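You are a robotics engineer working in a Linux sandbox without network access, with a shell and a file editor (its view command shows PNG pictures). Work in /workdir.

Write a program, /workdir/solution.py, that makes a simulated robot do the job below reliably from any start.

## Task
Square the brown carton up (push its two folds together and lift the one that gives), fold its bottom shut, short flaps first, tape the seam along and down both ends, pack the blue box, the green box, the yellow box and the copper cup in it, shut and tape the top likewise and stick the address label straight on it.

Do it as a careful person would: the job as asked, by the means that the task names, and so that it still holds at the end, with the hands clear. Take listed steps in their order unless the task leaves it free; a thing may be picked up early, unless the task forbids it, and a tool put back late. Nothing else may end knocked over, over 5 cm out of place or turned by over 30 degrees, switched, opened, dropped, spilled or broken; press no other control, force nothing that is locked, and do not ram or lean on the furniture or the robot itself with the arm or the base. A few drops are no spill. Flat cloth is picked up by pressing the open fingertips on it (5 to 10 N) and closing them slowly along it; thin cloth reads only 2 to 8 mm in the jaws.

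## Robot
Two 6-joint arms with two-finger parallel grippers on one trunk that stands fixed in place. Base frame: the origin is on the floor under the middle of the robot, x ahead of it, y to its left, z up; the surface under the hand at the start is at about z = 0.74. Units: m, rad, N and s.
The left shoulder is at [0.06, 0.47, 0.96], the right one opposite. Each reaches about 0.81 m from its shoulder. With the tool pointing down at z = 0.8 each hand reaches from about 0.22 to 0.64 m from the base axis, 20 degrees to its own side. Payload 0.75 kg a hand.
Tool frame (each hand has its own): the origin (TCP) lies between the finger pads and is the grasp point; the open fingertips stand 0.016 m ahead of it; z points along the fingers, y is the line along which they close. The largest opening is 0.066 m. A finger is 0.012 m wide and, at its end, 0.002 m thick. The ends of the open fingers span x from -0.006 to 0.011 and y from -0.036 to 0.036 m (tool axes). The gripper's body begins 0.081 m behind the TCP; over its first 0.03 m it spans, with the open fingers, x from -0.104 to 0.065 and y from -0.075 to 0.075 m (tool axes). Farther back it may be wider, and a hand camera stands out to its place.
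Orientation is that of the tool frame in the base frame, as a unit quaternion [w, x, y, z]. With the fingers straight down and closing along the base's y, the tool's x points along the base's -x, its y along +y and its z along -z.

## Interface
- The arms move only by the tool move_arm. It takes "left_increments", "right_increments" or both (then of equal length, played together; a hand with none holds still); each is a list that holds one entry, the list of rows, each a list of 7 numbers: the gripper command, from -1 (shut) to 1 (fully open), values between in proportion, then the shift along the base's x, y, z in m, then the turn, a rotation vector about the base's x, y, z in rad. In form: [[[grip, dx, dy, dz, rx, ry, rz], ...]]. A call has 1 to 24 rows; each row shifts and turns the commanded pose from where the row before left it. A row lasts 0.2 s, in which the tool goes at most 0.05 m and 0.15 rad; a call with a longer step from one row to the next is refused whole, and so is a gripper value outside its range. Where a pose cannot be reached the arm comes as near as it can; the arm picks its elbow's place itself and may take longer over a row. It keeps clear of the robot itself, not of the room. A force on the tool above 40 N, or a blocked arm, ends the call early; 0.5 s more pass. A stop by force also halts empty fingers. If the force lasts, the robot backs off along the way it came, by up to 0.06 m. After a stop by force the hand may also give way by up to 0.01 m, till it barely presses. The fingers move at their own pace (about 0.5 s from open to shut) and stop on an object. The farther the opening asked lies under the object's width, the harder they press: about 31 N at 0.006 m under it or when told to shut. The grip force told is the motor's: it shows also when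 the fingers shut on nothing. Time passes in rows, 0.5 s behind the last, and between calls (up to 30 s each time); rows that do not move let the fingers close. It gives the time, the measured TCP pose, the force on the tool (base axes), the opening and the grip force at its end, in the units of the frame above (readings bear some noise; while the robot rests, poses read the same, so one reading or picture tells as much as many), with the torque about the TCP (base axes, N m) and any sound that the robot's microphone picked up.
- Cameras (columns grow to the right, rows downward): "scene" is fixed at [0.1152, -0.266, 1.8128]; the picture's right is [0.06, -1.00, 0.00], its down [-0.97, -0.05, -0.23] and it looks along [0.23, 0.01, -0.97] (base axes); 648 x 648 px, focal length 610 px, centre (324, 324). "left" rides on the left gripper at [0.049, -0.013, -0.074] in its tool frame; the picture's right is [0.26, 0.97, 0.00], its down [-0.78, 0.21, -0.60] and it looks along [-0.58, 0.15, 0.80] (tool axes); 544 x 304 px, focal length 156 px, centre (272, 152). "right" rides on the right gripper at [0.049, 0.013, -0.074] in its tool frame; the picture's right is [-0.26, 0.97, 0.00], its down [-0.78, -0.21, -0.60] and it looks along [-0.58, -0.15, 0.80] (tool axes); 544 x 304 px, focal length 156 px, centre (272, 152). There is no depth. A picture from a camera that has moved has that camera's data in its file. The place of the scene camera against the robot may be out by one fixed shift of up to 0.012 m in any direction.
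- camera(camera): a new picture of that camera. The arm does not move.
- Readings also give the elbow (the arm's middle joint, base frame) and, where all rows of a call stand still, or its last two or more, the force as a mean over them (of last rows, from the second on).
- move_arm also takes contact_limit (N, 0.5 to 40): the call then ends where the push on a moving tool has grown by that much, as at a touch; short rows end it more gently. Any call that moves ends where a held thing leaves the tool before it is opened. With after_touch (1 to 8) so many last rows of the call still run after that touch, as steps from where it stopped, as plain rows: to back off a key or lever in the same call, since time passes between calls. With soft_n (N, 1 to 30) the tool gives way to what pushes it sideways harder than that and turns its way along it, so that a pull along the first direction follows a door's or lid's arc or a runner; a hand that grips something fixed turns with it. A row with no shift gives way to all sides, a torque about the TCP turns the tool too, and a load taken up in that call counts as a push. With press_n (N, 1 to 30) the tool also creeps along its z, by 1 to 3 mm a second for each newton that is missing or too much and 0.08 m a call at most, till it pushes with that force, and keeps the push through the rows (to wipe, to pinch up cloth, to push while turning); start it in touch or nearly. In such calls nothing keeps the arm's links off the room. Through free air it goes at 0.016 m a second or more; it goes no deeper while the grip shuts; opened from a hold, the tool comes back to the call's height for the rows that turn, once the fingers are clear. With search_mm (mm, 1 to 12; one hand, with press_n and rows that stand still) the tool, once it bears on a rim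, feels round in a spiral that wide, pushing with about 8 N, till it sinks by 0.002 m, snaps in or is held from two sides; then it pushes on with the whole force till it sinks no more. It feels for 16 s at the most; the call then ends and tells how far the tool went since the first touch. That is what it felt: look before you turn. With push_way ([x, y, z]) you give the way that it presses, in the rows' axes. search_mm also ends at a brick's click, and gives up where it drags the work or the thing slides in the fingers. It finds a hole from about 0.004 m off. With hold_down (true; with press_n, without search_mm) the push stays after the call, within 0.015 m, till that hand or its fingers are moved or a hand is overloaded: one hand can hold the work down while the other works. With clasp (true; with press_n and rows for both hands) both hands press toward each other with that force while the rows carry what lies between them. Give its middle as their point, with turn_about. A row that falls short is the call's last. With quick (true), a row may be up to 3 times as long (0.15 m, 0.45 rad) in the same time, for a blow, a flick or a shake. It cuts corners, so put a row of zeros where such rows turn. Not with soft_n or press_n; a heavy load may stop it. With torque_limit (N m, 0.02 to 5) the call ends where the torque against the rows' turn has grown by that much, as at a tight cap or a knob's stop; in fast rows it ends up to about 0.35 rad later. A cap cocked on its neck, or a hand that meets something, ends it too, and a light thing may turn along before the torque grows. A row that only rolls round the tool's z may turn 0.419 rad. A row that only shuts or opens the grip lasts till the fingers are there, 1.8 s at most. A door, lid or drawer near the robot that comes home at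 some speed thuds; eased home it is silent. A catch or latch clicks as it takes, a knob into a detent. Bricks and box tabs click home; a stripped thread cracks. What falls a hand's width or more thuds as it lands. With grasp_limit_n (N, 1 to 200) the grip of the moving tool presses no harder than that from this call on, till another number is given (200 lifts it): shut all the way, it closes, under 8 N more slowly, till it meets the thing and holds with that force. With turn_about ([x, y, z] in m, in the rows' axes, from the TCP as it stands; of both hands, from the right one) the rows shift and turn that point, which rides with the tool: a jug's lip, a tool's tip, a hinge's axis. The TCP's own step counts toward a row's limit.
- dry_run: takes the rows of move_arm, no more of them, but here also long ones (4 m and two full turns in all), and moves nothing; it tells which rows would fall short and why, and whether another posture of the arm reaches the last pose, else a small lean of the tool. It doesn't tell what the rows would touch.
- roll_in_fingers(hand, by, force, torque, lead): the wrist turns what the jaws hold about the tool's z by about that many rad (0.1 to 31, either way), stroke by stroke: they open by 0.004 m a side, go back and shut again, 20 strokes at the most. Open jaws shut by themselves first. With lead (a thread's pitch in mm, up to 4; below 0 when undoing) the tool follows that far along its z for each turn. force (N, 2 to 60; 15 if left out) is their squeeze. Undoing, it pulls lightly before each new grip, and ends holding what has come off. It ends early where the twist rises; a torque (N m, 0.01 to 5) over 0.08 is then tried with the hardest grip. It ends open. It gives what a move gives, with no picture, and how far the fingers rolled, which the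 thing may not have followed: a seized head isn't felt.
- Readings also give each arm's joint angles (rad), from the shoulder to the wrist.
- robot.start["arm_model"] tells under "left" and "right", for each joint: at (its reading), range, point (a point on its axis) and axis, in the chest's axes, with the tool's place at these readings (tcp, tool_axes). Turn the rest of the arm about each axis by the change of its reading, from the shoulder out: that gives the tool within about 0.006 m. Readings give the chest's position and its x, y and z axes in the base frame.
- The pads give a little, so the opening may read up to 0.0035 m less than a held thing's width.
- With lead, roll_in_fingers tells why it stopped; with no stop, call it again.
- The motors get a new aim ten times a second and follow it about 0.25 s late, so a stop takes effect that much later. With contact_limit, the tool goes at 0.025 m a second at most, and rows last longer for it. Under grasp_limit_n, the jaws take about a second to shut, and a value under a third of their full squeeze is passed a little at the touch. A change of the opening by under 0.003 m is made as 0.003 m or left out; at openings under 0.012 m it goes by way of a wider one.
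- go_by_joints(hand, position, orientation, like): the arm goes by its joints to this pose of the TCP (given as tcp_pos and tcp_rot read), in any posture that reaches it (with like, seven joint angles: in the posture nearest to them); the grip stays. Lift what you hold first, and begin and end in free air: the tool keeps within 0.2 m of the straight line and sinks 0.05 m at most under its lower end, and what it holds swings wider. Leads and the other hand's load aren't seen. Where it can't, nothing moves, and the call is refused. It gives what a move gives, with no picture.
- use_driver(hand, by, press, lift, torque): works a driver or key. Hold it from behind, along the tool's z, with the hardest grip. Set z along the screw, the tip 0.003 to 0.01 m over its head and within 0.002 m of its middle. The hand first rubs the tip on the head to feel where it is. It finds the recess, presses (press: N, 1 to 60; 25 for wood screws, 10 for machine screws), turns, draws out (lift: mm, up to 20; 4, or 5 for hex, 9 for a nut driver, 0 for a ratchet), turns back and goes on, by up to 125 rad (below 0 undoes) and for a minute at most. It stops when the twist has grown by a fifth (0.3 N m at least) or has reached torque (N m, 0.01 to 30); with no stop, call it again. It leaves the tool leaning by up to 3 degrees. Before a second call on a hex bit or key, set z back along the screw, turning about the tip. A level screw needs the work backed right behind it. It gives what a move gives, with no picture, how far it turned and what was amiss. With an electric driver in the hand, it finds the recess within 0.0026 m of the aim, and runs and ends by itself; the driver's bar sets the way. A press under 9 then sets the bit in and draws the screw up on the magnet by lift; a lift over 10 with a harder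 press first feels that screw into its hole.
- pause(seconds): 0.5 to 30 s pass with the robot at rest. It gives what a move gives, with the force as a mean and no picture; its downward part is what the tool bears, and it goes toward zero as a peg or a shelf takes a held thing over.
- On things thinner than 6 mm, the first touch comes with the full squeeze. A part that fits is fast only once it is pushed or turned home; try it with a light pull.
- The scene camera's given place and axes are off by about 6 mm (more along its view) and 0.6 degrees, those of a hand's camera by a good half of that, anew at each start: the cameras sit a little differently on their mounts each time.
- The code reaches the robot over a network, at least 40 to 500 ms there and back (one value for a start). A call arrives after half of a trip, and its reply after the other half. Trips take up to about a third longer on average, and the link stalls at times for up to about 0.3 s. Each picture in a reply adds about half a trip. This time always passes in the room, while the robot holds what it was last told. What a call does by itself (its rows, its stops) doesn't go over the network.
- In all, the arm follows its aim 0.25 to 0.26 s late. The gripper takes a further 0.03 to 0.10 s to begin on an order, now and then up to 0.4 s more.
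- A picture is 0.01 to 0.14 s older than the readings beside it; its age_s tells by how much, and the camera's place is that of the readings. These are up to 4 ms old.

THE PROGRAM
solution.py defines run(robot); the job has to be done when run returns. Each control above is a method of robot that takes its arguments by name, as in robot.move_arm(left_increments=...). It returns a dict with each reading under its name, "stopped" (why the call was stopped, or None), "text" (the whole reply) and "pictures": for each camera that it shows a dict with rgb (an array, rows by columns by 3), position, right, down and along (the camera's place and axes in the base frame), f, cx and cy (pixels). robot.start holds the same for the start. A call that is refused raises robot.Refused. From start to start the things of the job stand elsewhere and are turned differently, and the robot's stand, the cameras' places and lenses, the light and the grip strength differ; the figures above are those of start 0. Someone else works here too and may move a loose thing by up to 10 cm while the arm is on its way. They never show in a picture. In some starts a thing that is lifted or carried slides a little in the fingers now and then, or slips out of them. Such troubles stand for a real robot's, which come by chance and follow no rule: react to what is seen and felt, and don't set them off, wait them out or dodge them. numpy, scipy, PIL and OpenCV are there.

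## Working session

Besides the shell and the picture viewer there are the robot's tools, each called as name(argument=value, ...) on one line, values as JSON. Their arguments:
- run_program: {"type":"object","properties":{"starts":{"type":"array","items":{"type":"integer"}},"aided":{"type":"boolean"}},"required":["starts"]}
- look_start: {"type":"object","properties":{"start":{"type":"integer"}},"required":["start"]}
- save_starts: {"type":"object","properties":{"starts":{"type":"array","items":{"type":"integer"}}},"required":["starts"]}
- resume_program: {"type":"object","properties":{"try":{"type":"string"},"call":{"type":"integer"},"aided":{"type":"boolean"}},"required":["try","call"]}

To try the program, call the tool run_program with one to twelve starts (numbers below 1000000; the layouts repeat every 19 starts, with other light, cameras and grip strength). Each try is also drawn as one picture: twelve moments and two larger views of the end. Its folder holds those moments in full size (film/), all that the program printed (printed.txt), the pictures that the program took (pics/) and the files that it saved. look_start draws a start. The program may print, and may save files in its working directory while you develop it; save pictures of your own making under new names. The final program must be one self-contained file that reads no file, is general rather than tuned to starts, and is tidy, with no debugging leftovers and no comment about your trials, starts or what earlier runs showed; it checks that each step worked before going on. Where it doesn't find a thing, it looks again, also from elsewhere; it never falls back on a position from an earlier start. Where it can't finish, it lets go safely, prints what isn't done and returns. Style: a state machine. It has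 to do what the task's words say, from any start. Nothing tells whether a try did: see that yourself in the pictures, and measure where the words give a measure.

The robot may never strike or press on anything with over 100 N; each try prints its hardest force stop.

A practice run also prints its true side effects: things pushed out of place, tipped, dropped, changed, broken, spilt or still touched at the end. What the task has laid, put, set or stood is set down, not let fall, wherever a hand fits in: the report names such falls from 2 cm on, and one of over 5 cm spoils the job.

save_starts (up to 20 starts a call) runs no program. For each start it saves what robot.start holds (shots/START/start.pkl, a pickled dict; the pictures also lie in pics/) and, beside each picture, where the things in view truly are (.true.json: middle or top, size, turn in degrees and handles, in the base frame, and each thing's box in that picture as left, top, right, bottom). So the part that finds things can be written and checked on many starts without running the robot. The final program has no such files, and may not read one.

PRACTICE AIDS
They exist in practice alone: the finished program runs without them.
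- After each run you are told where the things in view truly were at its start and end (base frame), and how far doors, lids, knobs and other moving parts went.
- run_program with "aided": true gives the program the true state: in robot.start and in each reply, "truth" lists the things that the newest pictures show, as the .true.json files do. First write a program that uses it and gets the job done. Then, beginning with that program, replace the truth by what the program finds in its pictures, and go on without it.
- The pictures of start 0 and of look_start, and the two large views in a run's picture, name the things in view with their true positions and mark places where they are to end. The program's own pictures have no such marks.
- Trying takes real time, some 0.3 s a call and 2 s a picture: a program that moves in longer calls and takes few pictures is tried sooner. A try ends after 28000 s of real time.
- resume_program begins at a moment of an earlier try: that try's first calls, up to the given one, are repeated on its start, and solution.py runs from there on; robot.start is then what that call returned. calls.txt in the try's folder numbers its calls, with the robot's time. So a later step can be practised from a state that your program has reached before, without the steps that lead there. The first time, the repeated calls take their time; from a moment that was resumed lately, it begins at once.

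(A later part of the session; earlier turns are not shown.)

```bash
cd /workdir; cd $(ls -d runs/*|tail -1); pwd; cat log.txt|cut -c1-230
```

```text
/workdir/runs/041_start6
left -0.9,-33.1,-13.8
right 1.9,34.4,-12.3
214 282 36 right bottom flap=135.1 left bottom flap=119.8
225 292 moved right bottom flap=134.4 left bottom flap=134.7
225  c(267,-157,867)y-87t90 kbf(420,-151,956)=0 kw(420,-151,867)=91 fbf(267,-156,956)=1 lbf(339,-69,886)=135 ltf(338,-42,781)=-0 lw(338,-42,866)=89 rbf(348,-238,887)=134 rtf(349,-266,782)=0 rw(349,-266,867)=89
228 295 30 right bottom flap=141.2 left bottom flap=140.2
228  r p 347,-243,913 e 1,3,1 F -4,6,4 w 0  
228  l p 346,-60,913 e 3,2,1 F -7,10,2 w 0  
231 297 24 right bottom flap=146.7 left bottom flap=146.9
231  r p 346,-246,911 e -0,2,1 F -4,6,4 w 0  
231  l p 344,-62,911 e 1,-1,1 F 5,-12,10 w 0  
234 299 18 right bottom flap=148.5 left bottom flap=148.5
234  r p 342,-243,909 e -4,6,2 F -12,10,7 w 0  
234  l p 347,-61,910 e 4,-2,3 F -0,-3,0 w 1  
236 302 rest right bottom flap=92.9 left bottom flap=92.2
CK a 236
241 309 12 right bottom flap=88.5 left bottom flap=115.6
241  r p 345,-254,903 e -1,-4,-2 F -10,-13,1 w 0  
241  l p 353,-54,919 e 10,3,14 F -6,26,20 w 0  
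244 311 8 right bottom flap=88.5 left bottom flap=118.3
244  r p 347,-256,903 e 1,-3,-1 F -4,-13,4 w 0  
244  l p 355,-52,919 e 12,4,15 F -8,32,20 w 0  
245 s0 c[0.257, -0.113, 0.866] yaw-96.0 tilt90 fbf=1 kbf=-0 kw=93 lbf=118 ltf=-0 lw=87 rbf=88 rtf=0 rw=87
247 313 rest right bottom flap=88.5 left bottom flap=100.0
247  c(257,-106,866)y-97t90 kbf(408,-133,955)=0 kw(408,-133,866)=93 fbf(257,-107,955)=1 lbf(340,-46,907)=100 ltf(347,-9,782)=-0 lw(347,-9,866)=87 rbf(324,-193,914)=88 rtf(318,-231,782)=0 rw(318,-231,866)=87
CK b 247
```

```bash
cd /workdir; ls runs | tail -5; wc -l dev/*.py tools/*.py
```

```text
037_start6
038_start6
039_start6
040_start6
041_start6
   24 dev/cal1.py
   30 dev/cal2.py
   13 dev/fitj.py
   34 dev/kin.py
  287 dev/lib.py
   17 dev/t.py
   34 dev/vis.py
   11 tools/crop.py
   12 tools/dj.py
   11 tools/lay.py
   14 tools/mont.py
  487 total
```

```bash
cd /workdir; cat dev/lib.py
```

```text
import numpy as np, pickle, os, json, math, time
from scipy.spatial.transform import Rotation as Rot
from PIL import Image
np.set_printoptions(precision=4,suppress=True,linewidth=200)
X,Y,Z=np.eye(3)
def V(*a): return np.array(a,float)
def unit(v):
    v=np.asarray(v,float); return v/np.linalg.norm(v)
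def rot(axis,ang): return Rot.from_rotvec(unit(axis)*ang).as_matrix()
def rotvec(R): return Rot.from_matrix(R).as_rotvec()
def rv(v): return Rot.from_rotvec(v).as_matrix()
def quat_to_R(q): return Rot.from_quat([q[1],q[2],q[3],q[0]]).as_matrix()
def R_to_quat(R):
    q=Rot.from_matrix(R).as_quat(); return [q[3],q[0],q[1],q[2]]
def frame(z,x=None,y=None):
    z=unit(z)
    if x is not None:
        x=np.asarray(x,float); x=unit(x-z*(x@z)); y=np.cross(z,x)
    else:
        y=np.asarray(y,float); y=unit(y-z*(y@z)); x=np.cross(y,z)
    return np.column_stack([x,y,z])
def hdir(a): return V(math.cos(a),math.sin(a),0)
rad=math.radians; deg=math.degrees
SH={'left':V(.06,.47,.96),'right':V(.06,-.47,.96)}
SG={'left':-1,'right':1}
LO=V(-3.054,-1.815,.035,-3.054,-1.8326,-3.054); HI=V(3.054,1.2217,3.1067,3.054,2.199,3.054)
L1=math.hypot(.0596,.3); A1=math.atan2(.0596,.3); L2=.3
def fk(h,q):
    s=SG[h]; R1=rot(Z,s*q[0]); R2=R1@rot(Y,q[1]); e=SH[h]+R2@V(.0596,0,.3); R3=R2@rot(Y,q[2]); w=e+R3@V(0,0,.3)
    R=R3@rot(Z,s*q[3])@rot(Y,q[4])@rot(Z,s*q[5])
    return w+.2*R[:,2],R,e,w
def ik(h,p,R,near=None):
    s=SG[h]; w=p-.2*R[:,2]-SH[h]; d=np.linalg.norm(w)
    if d>L1+L2-1e-4 or d<.05: return None
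    a=math.atan2(w[1],w[0]); r=math.hypot(w[0],w[1])
    el=math.acos((d*d-L1*L1-L2*L2)/(2*L1*L2)); q3=el+A1
    q2=math.atan2(r,w[2])-math.atan2(L2*math.sin(el),L1+L2*math.cos(el))-A1
    M=(rot(Z,a)@rot(Y,q2+q3)).T@R
    out=[]
    for sg in (1,-1):
        q5=sg*math.acos(np.clip(M[2,2],-1,1)); q4=math.atan2(sg*M[1,2],sg*M[0,2]); q6=math.atan2(sg*M[2,1],-sg*M[2,0])
        out.append(V(s*a,q2,q3,s*q4,q5,s*q6))
    near=np.zeros(6) if near is None else near
    return min(out,key=lambda q:np.abs(q-near)[[3,5]].sum()*.5+abs(q[3]-near[3])+(0 if ((q>LO)&(q<HI)).all() else 100))
def natural(h,p,tilt,roll=0):
    """tool in the arm's plane, tilt from the vertical (outwards)"""
    d=p-SH[h]; u=unit(V(d[0],d[1],0))
    return frame(u*math.sin(tilt)-Z*math.cos(tilt),x=-u*math.cos(tilt)-Z*math.sin(tilt))@rot(Z,roll)
class Bot:
    def __init__(s,robot,ck=None):
        s.r=robot; s.n=0; s.last=dict(robot.start); s.logf=open('log.txt','w'); s.truth={}
        s.cmd={}; s.grip={}; s.mem={}; s.np=0
        if ck:
            d=pickle.load(open(ck,'rb')); s.cmd=d['cmd']; s.grip=d['grip']; s.mem=d['mem']; s.n=d['n']; s.last=d['last']; s.truth=d['truth']
        else:
            for h in SH: s.cmd[h]=s.pose(h); s.grip[h]=1.
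        s.upd(robot.start)
    def log(s,*a): print(*a,file=s.logf,flush=True)
    def ck(s,name):
        pickle.dump(dict(cmd=s.cmd,grip=s.grip,mem=s.mem,n=s.n,last={k:v for k,v in s.last.items() if k!='pictures'},truth=s.truth),open(f'ck_{name}.pkl','wb')); s.log('CK',name,s.n)
    def upd(s,r):
        s.last.update(r)
        for t in r.get('truth') or []: s.truth[t['name']]=t
    def call(s,name,**k):
        s.n+=1
        r=getattr(s.r,name)(**k); s.upd(r)
        if name in('move_arm','pause'):
            with open('data.pkl','ab') as f: pickle.dump(dict(n=s.n,cmd=dict(s.cmd),r={a:v for a,v in r.items() if a not in('pictures','truth','text')}),f)
        return r
    def pose(s,h): return np.array(s.last[h+'_tcp_pos']),quat_to_R(s.last[h+'_tcp_rot'])
    def q(s,h): return np.array(s.last[h+'_joint angles'])[[0,1,3,4,5,6]]
    def F(s,h): return np.array(s.last[h+'_wrist_force'])
    def w(s,h): return s.last[h+'_grip_width']
    def st(s,h,tag=''):
        p,R=s.pose(h); cp,cR=s.cmd[h]
        f=lambda v,k=1:','.join(f'{x*k:.0f}' for x in v)
        s.log(f'{s.n} {tag} {h[0]} p',f(p,1000),'e',f(p-cp,1000),'F',f(s.F(h)),'w',f([s.w(h)],1000),(s.last.get('stopped') or '')[:70],s.last.get('sound','')[:0 if s.last.get('stopped') else 150])
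    def pic(s,cam,name=None):
        r=s.call('camera',camera=cam); P=r['pictures'][cam]
        if name:
            Image.fromarray(P['rgb']).save(f'p_{name}.png')
            pickle.dump(dict(P=P,truth=r.get('truth'),pose={h:s.pose(h) for h in SH},q={h:s.q(h) for h in SH}),open(f'p_{name}.pkl','wb'))
        return P
    def go(s,left=None,right=None,v=.03,wv=.12,hold=0,**opt):
        """left/right: list of waypoints (p,R,grip), None keeps"""
        W={h:(w if isinstance(w,list) else [w]) for h,w in (('left',left),('right',right)) if w is not None}
        K=max(len(w) for w in W.values())
        cur={h:(*s.cmd[h],s.grip[h]) for h in W}; seq={h:[] for h in W}
        for k in range(K):
            nx={}; n=1
            for h in W:
                w=list(W[h][k]) if k<len(W[h]) else [None]*3
                w+= [None]*(3-len(w))
                nx[h]=tuple(c if a is None else a for a,c in zip(w,cur[h]))
                n=max(n,math.ceil(np.linalg.norm(nx[h][0]-cur[h][0])/v-1e-6),math.ceil(np.linalg.norm(rotvec(nx[h][1]@cur[h][1].T))/wv-1e-6))
            for h in W:
                dr=rotvec(nx[h][1]@cur[h][1].T)
                for i in range(1,n+1):
                    seq[h].append((cur[h][0]+(nx[h][0]-cur[h][0])*i/n,rv(dr*i/n)@cur[h][1],nx[h][2]))
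            cur=nx
        for h in W: seq[h]+=[seq[h][-1]]*hold
        N=len(seq[h])
        for a in range(0,N,24):
            kw={}
            for h in W:
                p,R=s.cmd[h]; rows=[]
                for P,RR,g in seq[h][a:a+24]:
                    rows.append([float(g),*map(float,P-p),*map(float,rotvec(RR@R.T))]); p,R=P,RR
                kw[h+'_increments']=[rows]; s.cmd[h]=(p,R); s.grip[h]=g
            r=s.call('move_arm',**kw,**opt)
            s.last['sound']=' '.join(l for l in r['text'].split('\n') if not l.startswith(('left_','right_','chest','clock','right joints','left joints','stops so')))
            if 'out of reach' in r['text'] and not r['stopped']:
                r['stopped']=s.last['stopped']='SHORT '+s.last['sound']; s.log(s.n,r['stopped'][:260])
            if r['stopped']:
                for h in W: s.cmd[h]=s.pose(h)
                return r
        return r
    def joints(s,h,p,R):
        q=ik(h,p,R); like=[q[0],q[1],0,q[2],q[3],q[4],q[5]]
        r=s.call('go_by_joints',hand=h,position=list(map(float,p)),orientation=list(map(float,R_to_quat(R))),like=list(map(float,like)))
        s.cmd[h]=(p,R); return r
def G(w): return w/.033-1
CAMP={'left':V(.049,-.013,-.074),'right':V(.049,.013,-.074)}
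CAMZ={'left':V(-.58,.15,.8),'right':V(-.58,-.15,.8)}
def project(P,pts):
    d=np.asarray(pts,float)-P['position']; z=d@P['along']
    return np.stack([P['cx']+P['f']*(d@P['right'])/z,P['cy']+P['f']*(d@P['down'])/z],-1)
def ray(P,uv):
    uv=np.asarray(uv,float)
    return P['along']+((uv[...,:1]-P['cx'])*P['right']+(uv[...,1:]-P['cy'])*P['down'])/P['f']
def on_plane(P,uv,z):
    d=ray(P,uv); return P['position']+d*((z-P['position'][2])/d[...,2:])
def carton_state(b,tag=''):
    T=b.truth; out=[]
    c=T.get('brown carton')
    if c: out.append(f"c{c['centre']} yaw{c['yaw']} tilt{c['tilt']}")
    for n,t in T.items():
        if 'now' in t: out.append(''.join(w[0] if w not in('back',) else 'k' for w in n.split()[2:])+f"={t['now']:.0f}")
    b.log(b.n,tag,' '.join(out[:1]+sorted(out[1:])))
def see(b,name=None,cam="scene",log=None):
    b.truth={k:v for k,v in b.truth.items() if not k.startswith('brown')}
    P=b.pic(cam,name)
    if name or log: carton_state(b,name or "")
    return P
def settle(b,tol=.002,n=3,**W):
    """go, then correct by the readings"""
    b.go(**W,hold=1)
    T={h:b.cmd[h] for h in W}
    for i in range(n):
        bad={}
        for h in W:
            p,R=b.pose(h); b.cmd[h]=(p,R)
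            if np.linalg.norm(p-T[h][0])>tol or np.linalg.norm(rotvec(R@T[h][1].T))>.02: bad[h]=T[h]
        if not bad: break
        b.go(**bad,v=.01,hold=1)
    for h in W: b.cmd[h]=b.pose(h)
def shift(b,v=.01,hold=0,opt={},**D):
    return b.go(**{h:(b.cmd[h][0]+d,None) for h,d in D.items()},v=v,hold=hold,**opt)
def touch(b,h,d,maxd=.05,step=.003,lag=.004):
    """step along d until the hand stops following"""
    d=unit(d); hist=[b.pose(h)[0]@d]
    for i in range(int(maxd/step)):
        shift(b,**{h:d*step}); hist.append(b.pose(h)[0]@d)
        if b.last['stopped']: return True
        if len(hist)>2 and (hist[-1]-hist[-3])<step*.5: return True
    return False
def flat_geo(b):
    c=b.truth['brown carton']; u=hdir(rad(c['yaw'])); v=np.cross(Z,u); C=np.array(c['centre']); C[2]=.74
    return u,v,C-u*.11,C+u*.26
def tipof(b,h,t): p,R=b.pose(h); return p+R@t
def _init(b):
    if 'nom' not in b.mem:
        b.mem['nom']={h:b.cmd[h] for h in SH}; b.mem['lead']={h:(np.zeros(3),np.eye(3)) for h in SH}
def nom(b,h): _init(b); return b.mem['nom'][h]
def mv(b,left=None,right=None,fix=0,tol=.001,mask=None,**k):
    """move to nominal poses (+lead); then up to fix corrections. mask: direction left uncorrected"""
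    _init(b); N=b.mem['nom']; Ld=b.mem['lead']; W={}
    for h,w in (('left',left),('right',right)):
        if w is None: continue
        w=w if isinstance(w,list) else [w]; W[h]=[]
        for a in w:
            a=list(a)+[None]*(3-len(a)); N[h]=(N[h][0] if a[0] is None else a[0],N[h][1] if a[1] is None else a[1])
            W[h].append((N[h][0]+Ld[h][0],Ld[h][1]@N[h][1],a[2]))
    r=b.go(**W,**k)
    if r['stopped']:
        for h in W: N[h]=b.pose(h); Ld[h]=(np.zeros(3),np.eye(3))
        return r
    for i in range(fix):
        bad={}
        for h in W:
            p,R=b.pose(h); e=N[h][0]-p; er=rotvec(N[h][1]@R.T)
            if mask is not None: e=e-mask*(e@mask)
            if np.linalg.norm(e)>tol or np.linalg.norm(er)>.02:
                l=Ld[h][0]+e; l*=min(1,.045/max(1e-9,np.linalg.norm(l)))
                Ld[h]=(l,rv(er*(np.linalg.norm(er)>.012))@Ld[h][1]); bad[h]=(N[h][0]+Ld[h][0],Ld[h][1]@N[h][1])
        if not bad: break
        r=b.go(**bad,v=.01)
        if r['stopped']:
            for h in bad: N[h]=b.pose(h); Ld[h]=(np.zeros(3),np.eye(3))
            break
    return r
def by(b,fix=0,v=.01,left=None,right=None,**k):
    D={h:(nom(b,h)[0]+d,None) for h,d in (('left',left),('right',right)) if d is not None}
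    return mv(b,fix=fix,v=v,**D,**k)
def st(b,h,tag=''):
    p,R=b.pose(h); f=lambda v,k=1:','.join(f'{x*k:.0f}' for x in v)
    b.log(f'{b.n} {tag} {h[0]} p',f(p,1000),'e',f(p-nom(b,h)[0],1000),'F',f(b.F(h)),'w',f([b.w(h)],1000),(b.last.get('stopped') or '')[:70],b.last.get('sound','')[:0 if b.last.get('stopped') else 150])
import cv2
def topview(P,z,x0=.05,x1=.8,y0=-.75,y1=.5,res=.002):
    xs=np.arange(x1,x0,-res); ys=np.arange(y1,y0,-res)
    g=np.stack([*np.meshgrid(xs,ys,indexing='ij'),np.full((len(xs),len(ys)),z)],-1)
    uv=project(P,g).astype(np.float32)-.5
    return cv2.remap(P['rgb'],uv[...,0],uv[...,1],cv2.INTER_LINEAR)
def probe(b,h,d,dist=.03,lim=4.,v=.003):
    """move along d until contact; nominal := measured"""
    p0=nom(b,h); r=by(b,**{h:unit(d)*dist},v=v,contact_limit=lim)
    return bool(r['stopped'])
def lw(b): return b.truth.get('brown carton left wall',{}).get('now')
def mm(v): return ','.join(f'{x*1000:.1f}' for x in v)
def ff(v): return ','.join(f'{x:.0f}' for x in v)
def feel(b,h,d,dist=.04,lim=10.):
    """move along d until the hand stalls; returns measured pos"""
    d=unit(d); p0=b.pose(h)[0]
    while (b.pose(h)[0]-p0)@d<dist:
        r=by(b,**{h:d*(dist-(b.pose(h)[0]-p0)@d+.003)},v=.005,contact_limit=lim)
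        if not r['stopped']: return None
        a=b.pose(h)[0]; by(b,**{h:d*.006},v=.003)
        if (b.pose(h)[0]-a)@d<.001: return b.pose(h)[0]
    return None
def gun(b): return next(t for n,t in b.truth.items() if 'gun' in n)
def gun_log(b,s=''):
    g=gun(b); p,R=b.pose('right')
    b.log(b.n,s,'gun c',g['centre'],g['yaw'],g['tilt'],'in tool: c',mm(R.T@(V(*g['centre'])-p)),'h',mm(R.T@(V(*g['handles'][0])-p)) if 'handles' in g else '','F',ff(b.F('right')),'M',b.last['right_moment'],'w',b.w('right'),b.last['right_gripper_force'],(b.last['stopped'] or '')[:60],b.last.get('sound','')[:80])
def others(b,tag=''):
    known=('brown carton','blue box','green box','yellow box','copper cup','label feeder','red tape gun','address label')
    for n,t in b.truth.items():
        if not n.startswith(known): b.log(b.n,tag,t)
def jn(b,h,p,R):
    _init(b); b.joints(h,p,R); b.mem['nom'][h]=(p,R); b.mem['lead'][h]=(np.zeros(3),np.eye(3))
def rebase(b,*hs):
    _init(b)
    for h in hs: b.cmd[h]=b.pose(h); b.mem['nom'][h]=b.pose(h); b.mem['lead'][h]=(np.zeros(3),np.eye(3))
def T(b,n): return b.truth['brown carton '+n]
def Tc(b,n): return V(*T(b,n)['centre'])
def snd(b): return (b.last.get('stopped') or '')+' '+b.last.get('sound','')

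def ik2(h,p,R):
    s=SG[h]; w=p-.2*R[:,2]-SH[h]; d=np.linalg.norm(w)
    if d>L1+L2-.006 or d<.16: return []
    a=math.atan2(w[1],w[0]); r=math.hypot(w[0],w[1])
    el=math.acos((d*d-L1*L1-L2*L2)/(2*L1*L2)); q3=el+A1
    q2=math.atan2(r,w[2])-math.atan2(L2*math.sin(el),L1+L2*math.cos(el))-A1
    M=(rot(Z,a)@rot(Y,q2+q3)).T@R; out=[]
    for sg in (1,-1):
        q5=sg*math.acos(np.clip(M[2,2],-1,1)); q4=math.atan2(sg*M[1,2],sg*M[0,2]); q6=math.atan2(sg*M[2,1],-sg*M[2,0])
        out.append(V(s*a,q2,q3,s*q4,q5,s*q6))
    return out
def interp(poses,v=.02,wv=.08):
    out=[poses[0][:2]]
    for a,c in zip(poses,poses[1:]):
        dr=rotvec(c[1]@a[1].T); n=max(1,math.ceil(np.linalg.norm(c[0]-a[0])/v),math.ceil(np.linalg.norm(dr)/wv))
        out+=[(a[0]+(c[0]-a[0])*i/n,rv(dr*i/n)@a[1]) for i in range(1,n+1)]
    return out
def track(h,poses,branch):
    """joint path of one wrist branch; margin (rad) to limits/singularity"""
    Q=[]
    for p,R in interp(poses):
        s=ik2(h,p,R)
        if not s: return None,-9
        Q.append(s[branch])
    Q=np.unwrap(np.array(Q),axis=0)
    return Q,min((Q-LO).min(),(HI-Q).min(),np.abs(Q[:,4]).min()-.1)
def best(h,poses):
    r=[track(h,poses,k) for k in (0,1)]
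    return max(r,key=lambda a:a[1])
def jq(b,h,q):
    _init(b); p,R=fk(h,q)[:2]
    b.call('go_by_joints',hand=h,position=list(map(float,p)),orientation=list(map(float,R_to_quat(R))),like=[float(a) for a in (q[0],q[1],0,*q[2:])])
    b.cmd[h]=(p,R); b.mem['nom'][h]=(p,R); b.mem['lead'][h]=(np.zeros(3),np.eye(3))
def cent(b,tag=''):
    b.log(b.n,tag,' '.join(f"{''.join(w[0] if w!='back' else 'k' for w in n.split()[2:]) or 'c'}({ff(V(*t['centre'])*1000)})"+(f"={t['now']:.0f}" if 'now' in t else f"y{t['yaw']:.0f}t{t['tilt']}") for n,t in sorted(b.truth.items()) if 'carton' in n and 'centre' in t))
def clasp_pose(h,C,u,beta,tau,gap,flip,half=.1135):
    n=-u if h=='right' else u
    d=rot(-u,beta)@-Z
    R=frame(n*math.cos(tau)+d*math.sin(tau),x=flip*(-n*math.sin(tau)+d*math.cos(tau)))
    return C-n*(half+gap)-R@V(-.006*flip,0,.016),R
def ang(b,*ns): return ' '.join(f"{n}={T(b,n)['now']:.1f}" if 'brown carton '+n in b.truth else f'{n}=?' for n in ns)
```

```bash
cd /workdir; cat runs/037*/solution.py; echo -------; cat runs/041*/solution.py; echo ------; cat runs/041*/log.txt | tail -30
```

```text
import sys; sys.path.insert(0,'/workdir/dev')
from lib import *
def run(robot):
    b=Bot(robot,ck='/workdir/runs/036_start6/ck_c.pkl')
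    mv(b,left=(nom(b,'left')[0]+V(0,.12,.05),None),right=(nom(b,'right')[0]+Z*.08,None,G(.04)))
    C=V(.342,-.217,0); 
    def P(a,z,C=C): 
        o=hdir(rad(a)); return C+o*.0765+Z*z,frame(-Z,y=-o*sg)
    bestq=None
    for sg in (1,-1):
        Q,m=best('right',[P(181,1.06),P(181,.975)]+[P(a,.975) for a in range(181,271,15)]); b.log(sg,m,Q[0])
        if bestq is None or m>bestq[0]: bestq=(m,sg,Q[0])
    sg=bestq[1]; jq(b,'right',bestq[2]); mv(b,right=P(181,1.03),fix=2); mv(b,right=P(181,.978),fix=1); mv(b,right=(None,None,-1),hold=2); st(b,'right')
    W=V(.36,-.18,0)
    for i,a in enumerate((203,225,248,270)): mv(b,right=P(a,.98,C+(W-C)*(i+1)/4),v=.01,fix=1)
    see(b,'s0'); cent(b)
    mv(b,right=(None,None,G(.03)),hold=2); by(b,right=Z*.07); mv(b,right=(nom(b,'right')[0]-Y*.08,None,-1)); see(b); cent(b); b.ck('a')
    Fw=Tc(b,'front wall') if 'brown carton front wall' in b.truth else V(*b.truth['brown carton']['centre']); Kw=Tc(b,'back wall'); n=unit((Kw-Fw)*V(1,1,0))
    N={'right':n,'left':-n}; Hg={'right':V(Fw[0],Fw[1],.918),'left':V(Kw[0],Kw[1],.918)}; e=np.cross(n,Z)
    RR={h:frame(N[h]*math.sin(rad(t))-Z*math.cos(rad(t)),x=-N[h]) for h,t in (('left',55),('right',45))}
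    def P(h,a,r=.05,off=.003):
        n=N[h]; a=rad(a); d=Z*math.cos(a)+n*math.sin(a); o=-n*math.cos(a)+Z*math.sin(a)
        return Hg[h]+d*r+o*off-RR[h]@V(0,0,.016),RR[h]
    for h in SH:
        Q,m=best(h,[(P(h,-30)[0]+Z*.08,RR[h]),P(h,-30),P(h,95)]); b.log(h,m); jq(b,h,Q[0])
    mv(b,**{h:P(h,-30) for h in SH},fix=2); b.ck('b'); b.mem['Hg']=Hg; b.mem['N']=N
    a0=-10
    for top in (15,30,45,60,75,88):
        r=mv(b,**{h:[P(h,a) for a in range(a0,top+1,5)] for h in SH},v=.005,fix=1); a0=top; see(b,f's{top}'); st(b,'right'); st(b,'left')
        if r['stopped']: break
    b.ck('c')
-------
import sys; sys.path.insert(0,'/workdir/dev')
from lib import *
def run(robot):
    b=Bot(robot,ck='/workdir/runs/038_start6/ck_a.pkl')
    N={'right':V(0,1,0),'left':-V(0,1,0)}; Hg={'right':V(.346,-.326,.9145),'left':V(.343,-.102,.9145)}
    A=lambda t:(see(b),b.log(b.n,round(b.last['clock']),t,ang(b,'right bottom flap','left bottom flap')))
    tip={h:tipof(b,h,V(0,0,.016)) for h in SH}
    for h in SH: b.log(h,mm(tip[h]-Hg[h]))
    def P(h,t,r,o,sh):
        n=N[h]; t=rad(t); d=n*math.sin(t)-Z*math.cos(t); R=frame(d,x=-n)
        return Hg[h]+sh+d*r+(n*math.cos(t)+Z*math.sin(t))*o-R@V(0,0,.016),R
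    sh=V(0,0,0)
    mv(b,**{h:P(h,36,.028,.017,sh) for h in SH},v=.004,fix=1); A(36)
    for i in range(1,6):
        sh=V(0,.012*i,0); mv(b,**{h:P(h,36,.028,.017,sh) for h in SH},v=.004,fix=1)
    A('moved'); cent(b)
    for t,o in ((30,.016),(24,.015),(18,.014),(12,.013),(8,.012)):
        r=mv(b,**{h:P(h,t,.028,o,sh) for h in SH},v=.004,wv=.04,fix=1); A(t); st(b,'right'); st(b,'left')
        if r['stopped']: break
        if t in(18,):
            mv(b,**{h:[P(h,30,.02,.025,sh),P(h,30,-.03,.04,sh)] for h in SH},v=.01); A('rest'); b.ck('a')
            mv(b,**{h:[P(h,30,.01,.028,sh),P(h,30,.028,.018,sh)] for h in SH},v=.005,fix=1)
    see(b,'s0')
    mv(b,**{h:[P(h,25,.02,.025,sh),P(h,30,-.03,.04,sh)] for h in SH},v=.01); A('rest'); cent(b); b.ck('b')
------
left -0.9,-33.1,-13.8
right 1.9,34.4,-12.3
214 282 36 right bottom flap=135.1 left bottom flap=119.8
225 292 moved right bottom flap=134.4 left bottom flap=134.7
225  c(267,-157,867)y-87t90 kbf(420,-151,956)=0 kw(420,-151,867)=91 fbf(267,-156,956)=1 lbf(339,-69,886)=135 ltf(338,-42,781)=-0 lw(338,-42,866)=89 rbf(348,-238,887)=134 rtf(349,-266,782)=0 rw(349,-266,867)=89
228 295 30 right bottom flap=141.2 left bottom flap=140.2
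228  r p 347,-243,913 e 1,3,1 F -4,6,4 w 0  
228  l p 346,-60,913 e 3,2,1 F -7,10,2 w 0  
231 297 24 right bottom flap=146.7 left bottom flap=146.9
231  r p 346,-246,911 e -0,2,1 F -4,6,4 w 0  
231  l p 344,-62,911 e 1,-1,1 F 5,-12,10 w 0  
234 299 18 right bottom flap=148.5 left bottom flap=148.5
234  r p 342,-243,909 e -4,6,2 F -12,10,7 w 0  
234  l p 347,-61,910 e 4,-2,3 F -0,-3,0 w 1  
236 302 rest right bottom flap=92.9 left bottom flap=92.2
CK a 236
241 309 12 right bottom flap=88.5 left bottom flap=115.6
241  r p 345,-254,903 e -1,-4,-2 F -10,-13,1 w 0  
241  l p 353,-54,919 e 10,3,14 F -6,26,20 w 0  
244 311 8 right bottom flap=88.5 left bottom flap=118.3
244  r p 347,-256,903 e 1,-3,-1 F -4,-13,4 w 0  
244  l p 355,-52,919 e 12,4,15 F -8,32,20 w 0  
245 s0 c[0.257, -0.113, 0.866] yaw-96.0 tilt90 fbf=1 kbf=-0 kw=93 lbf=118 ltf=-0 lw=87 rbf=88 rtf=0 rw=87
247 313 rest right bottom flap=88.5 left bottom flap=100.0
247  c(257,-106,866)y-97t90 kbf(408,-133,955)=0 kw(408,-133,866)=93 fbf(257,-107,955)=1 lbf(340,-46,907)=100 ltf(347,-9,782)=-0 lw(347,-9,866)=87 rbf(324,-193,914)=88 rtf(318,-231,782)=0 rw(318,-231,866)=87
CK b 247
```

```bash
cd /workdir
ls start0/pics view | head -60; cat shots/6/pics/*scene*.true.json | head -c 3500
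```

```text
start0/pics:
000_left.json
000_left.png
000_right.json
000_right.png
000_scene.json
000_scene.png

view:
a.png
b.png
{"time_s": 0.0, "things": [{"name": "brown carton", "centre": [0.404, -0.076, 0.742], "size": [0.22, 0.101, 0.004], "yaw": -85.0, "tilt": 0, "foot_top_z": [0.74, 0.743], "box": [290, 315, 413, 373]}, {"name": "blue box", "centre": [0.508, 0.161, 0.756], "size": [0.105, 0.042, 0.032], "yaw": -2.0, "tilt": 0, "foot_top_z": [0.74, 0.772], "box": [180, 296, 224, 345]}, {"name": "brown carton inside", "top": [0.359, -0.08, 0.818], "size": [0.208, 0.138], "yaw": -85.0}, {"name": "green box", "centre": [0.279, 0.096, 0.754], "size": [0.07, 0.052, 0.028], "yaw": -139.0, "tilt": 0, "foot_top_z": [0.74, 0.768], "box": [265, 398, 326, 456]}, {"name": "yellow box", "centre": [0.394, 0.172, 0.752], "size": [0.06, 0.036, 0.024], "yaw": 152.0, "tilt": 0, "foot_top_z": [0.74, 0.764], "box": [201, 353, 233, 399]}, {"name": "copper cup", "centre": [0.222, 0.193, 0.761], "size": [0.052, 0.051, 0.042], "yaw": -90.0, "tilt": 0, "foot_top_z": [0.74, 0.782], "box": [224, 469, 263, 510]}, {"name": "address label", "centre": [0.4, 0.306, 0.815], "size": [0.076, 0.114, 0.0], "yaw": -93.0, "tilt": 0, "foot_top_z": [0.814, 0.816], "box": [78, 347, 154, 443]}, {"name": "brown carton left bottom flap", "centre": [0.316, -0.048, 0.748], "handles": [[0.289, -0.075, 0.749]], "moves": "turns", "axis": [0.08, -1.0, 0.03], "pivot": [0.354, -0.045, 0.748], "now": 0.0, "shut_open": [90.0, 0.0], "box": [323, 324, 434, 413]}, {"name": "brown carton front bottom flap", "centre": [0.315, -0.084, 0.742], "handles": [[0.283, -0.05, 0.742]], "moves": "turns", "axis": [-0.08, 1.0, 0.0], "pivot": [0.353, -0.08, 0.742], "now": 0.0, "shut_open": [90.0, 0.0], "box": [324, 327, 475, 416]}, {"name":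 "brown carton left wall", "centre": [0.401, -0.041, 0.748], "moves": "turns", "axis": [-1.0, -0.08, 0.0], "pivot": [0.407, -0.116, 0.749], "now": 2.0, "shut_open": [90.0, 0.0], "box": [291, 274, 409, 369]}, {"name": "label feeder", "centre": [0.426, 0.305, 0.777], "size": [0.12, 0.118, 0.075], "yaw": -93.0, "tilt": 0, "foot_top_z": [0.74, 0.815], "box": [67, 328, 173, 439]}, {"name": "brown carton back bottom flap", "centre": [0.328, -0.233, 0.751], "handles": [[0.301, -0.271, 0.751]], "moves": "turns", "axis": [0.08, -1.0, 0.0], "pivot": [0.366, -0.23, 0.751], "now": 0.0, "shut_open": [90.0, 0.0], "box": [413, 266, 559, 368]}, {"name": "brown carton back wall", "centre": [0.416, -0.225, 0.751], "moves": "turns", "axis": [-1.0, -0.08, 0.0], "pivot": [0.426, -0.335, 0.749], "now": 178.0, "shut_open": [90.0, 0.0], "box": [376, 227, 533, 327]}, {"name": "brown carton left top flap", "centre": [0.486, -0.034, 0.748], "handles": [[0.515, -0.032, 0.748]], "moves": "turns", "axis": [-0.08, 1.0, -0.03], "pivot": [0.448, -0.037, 0.748], "now": 0.0, "shut_open": [90.0, 0.0], "box": [271, 237, 376, 316]}, {"name": "brown carton front top flap", "centre": [0.492, -0.069, 0.742], "handles": [[0.522, -0.066, 0.742]], "moves": "turns", "axis": [0.08, -1.0, 0.0], "pivot": [0.454, -0.072, 0.742], "now": 0.0, "shut_open": [90.0, 0.0], "box": [270, 236, 377, 314]}, {"name": "brown carton back top flap", "centre": [0.505, -0.218, 0.751], "handles": [[0.535, -0.216, 0.751]], "moves": "turns", "axis": [-0.08, 1.0, 0.0], "pivot": [0.467, -0.221, 0.751], "now": 0.0, "shut_open": [90.0, 0.0], "box": [355, 206, 486, 269]}]}
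```

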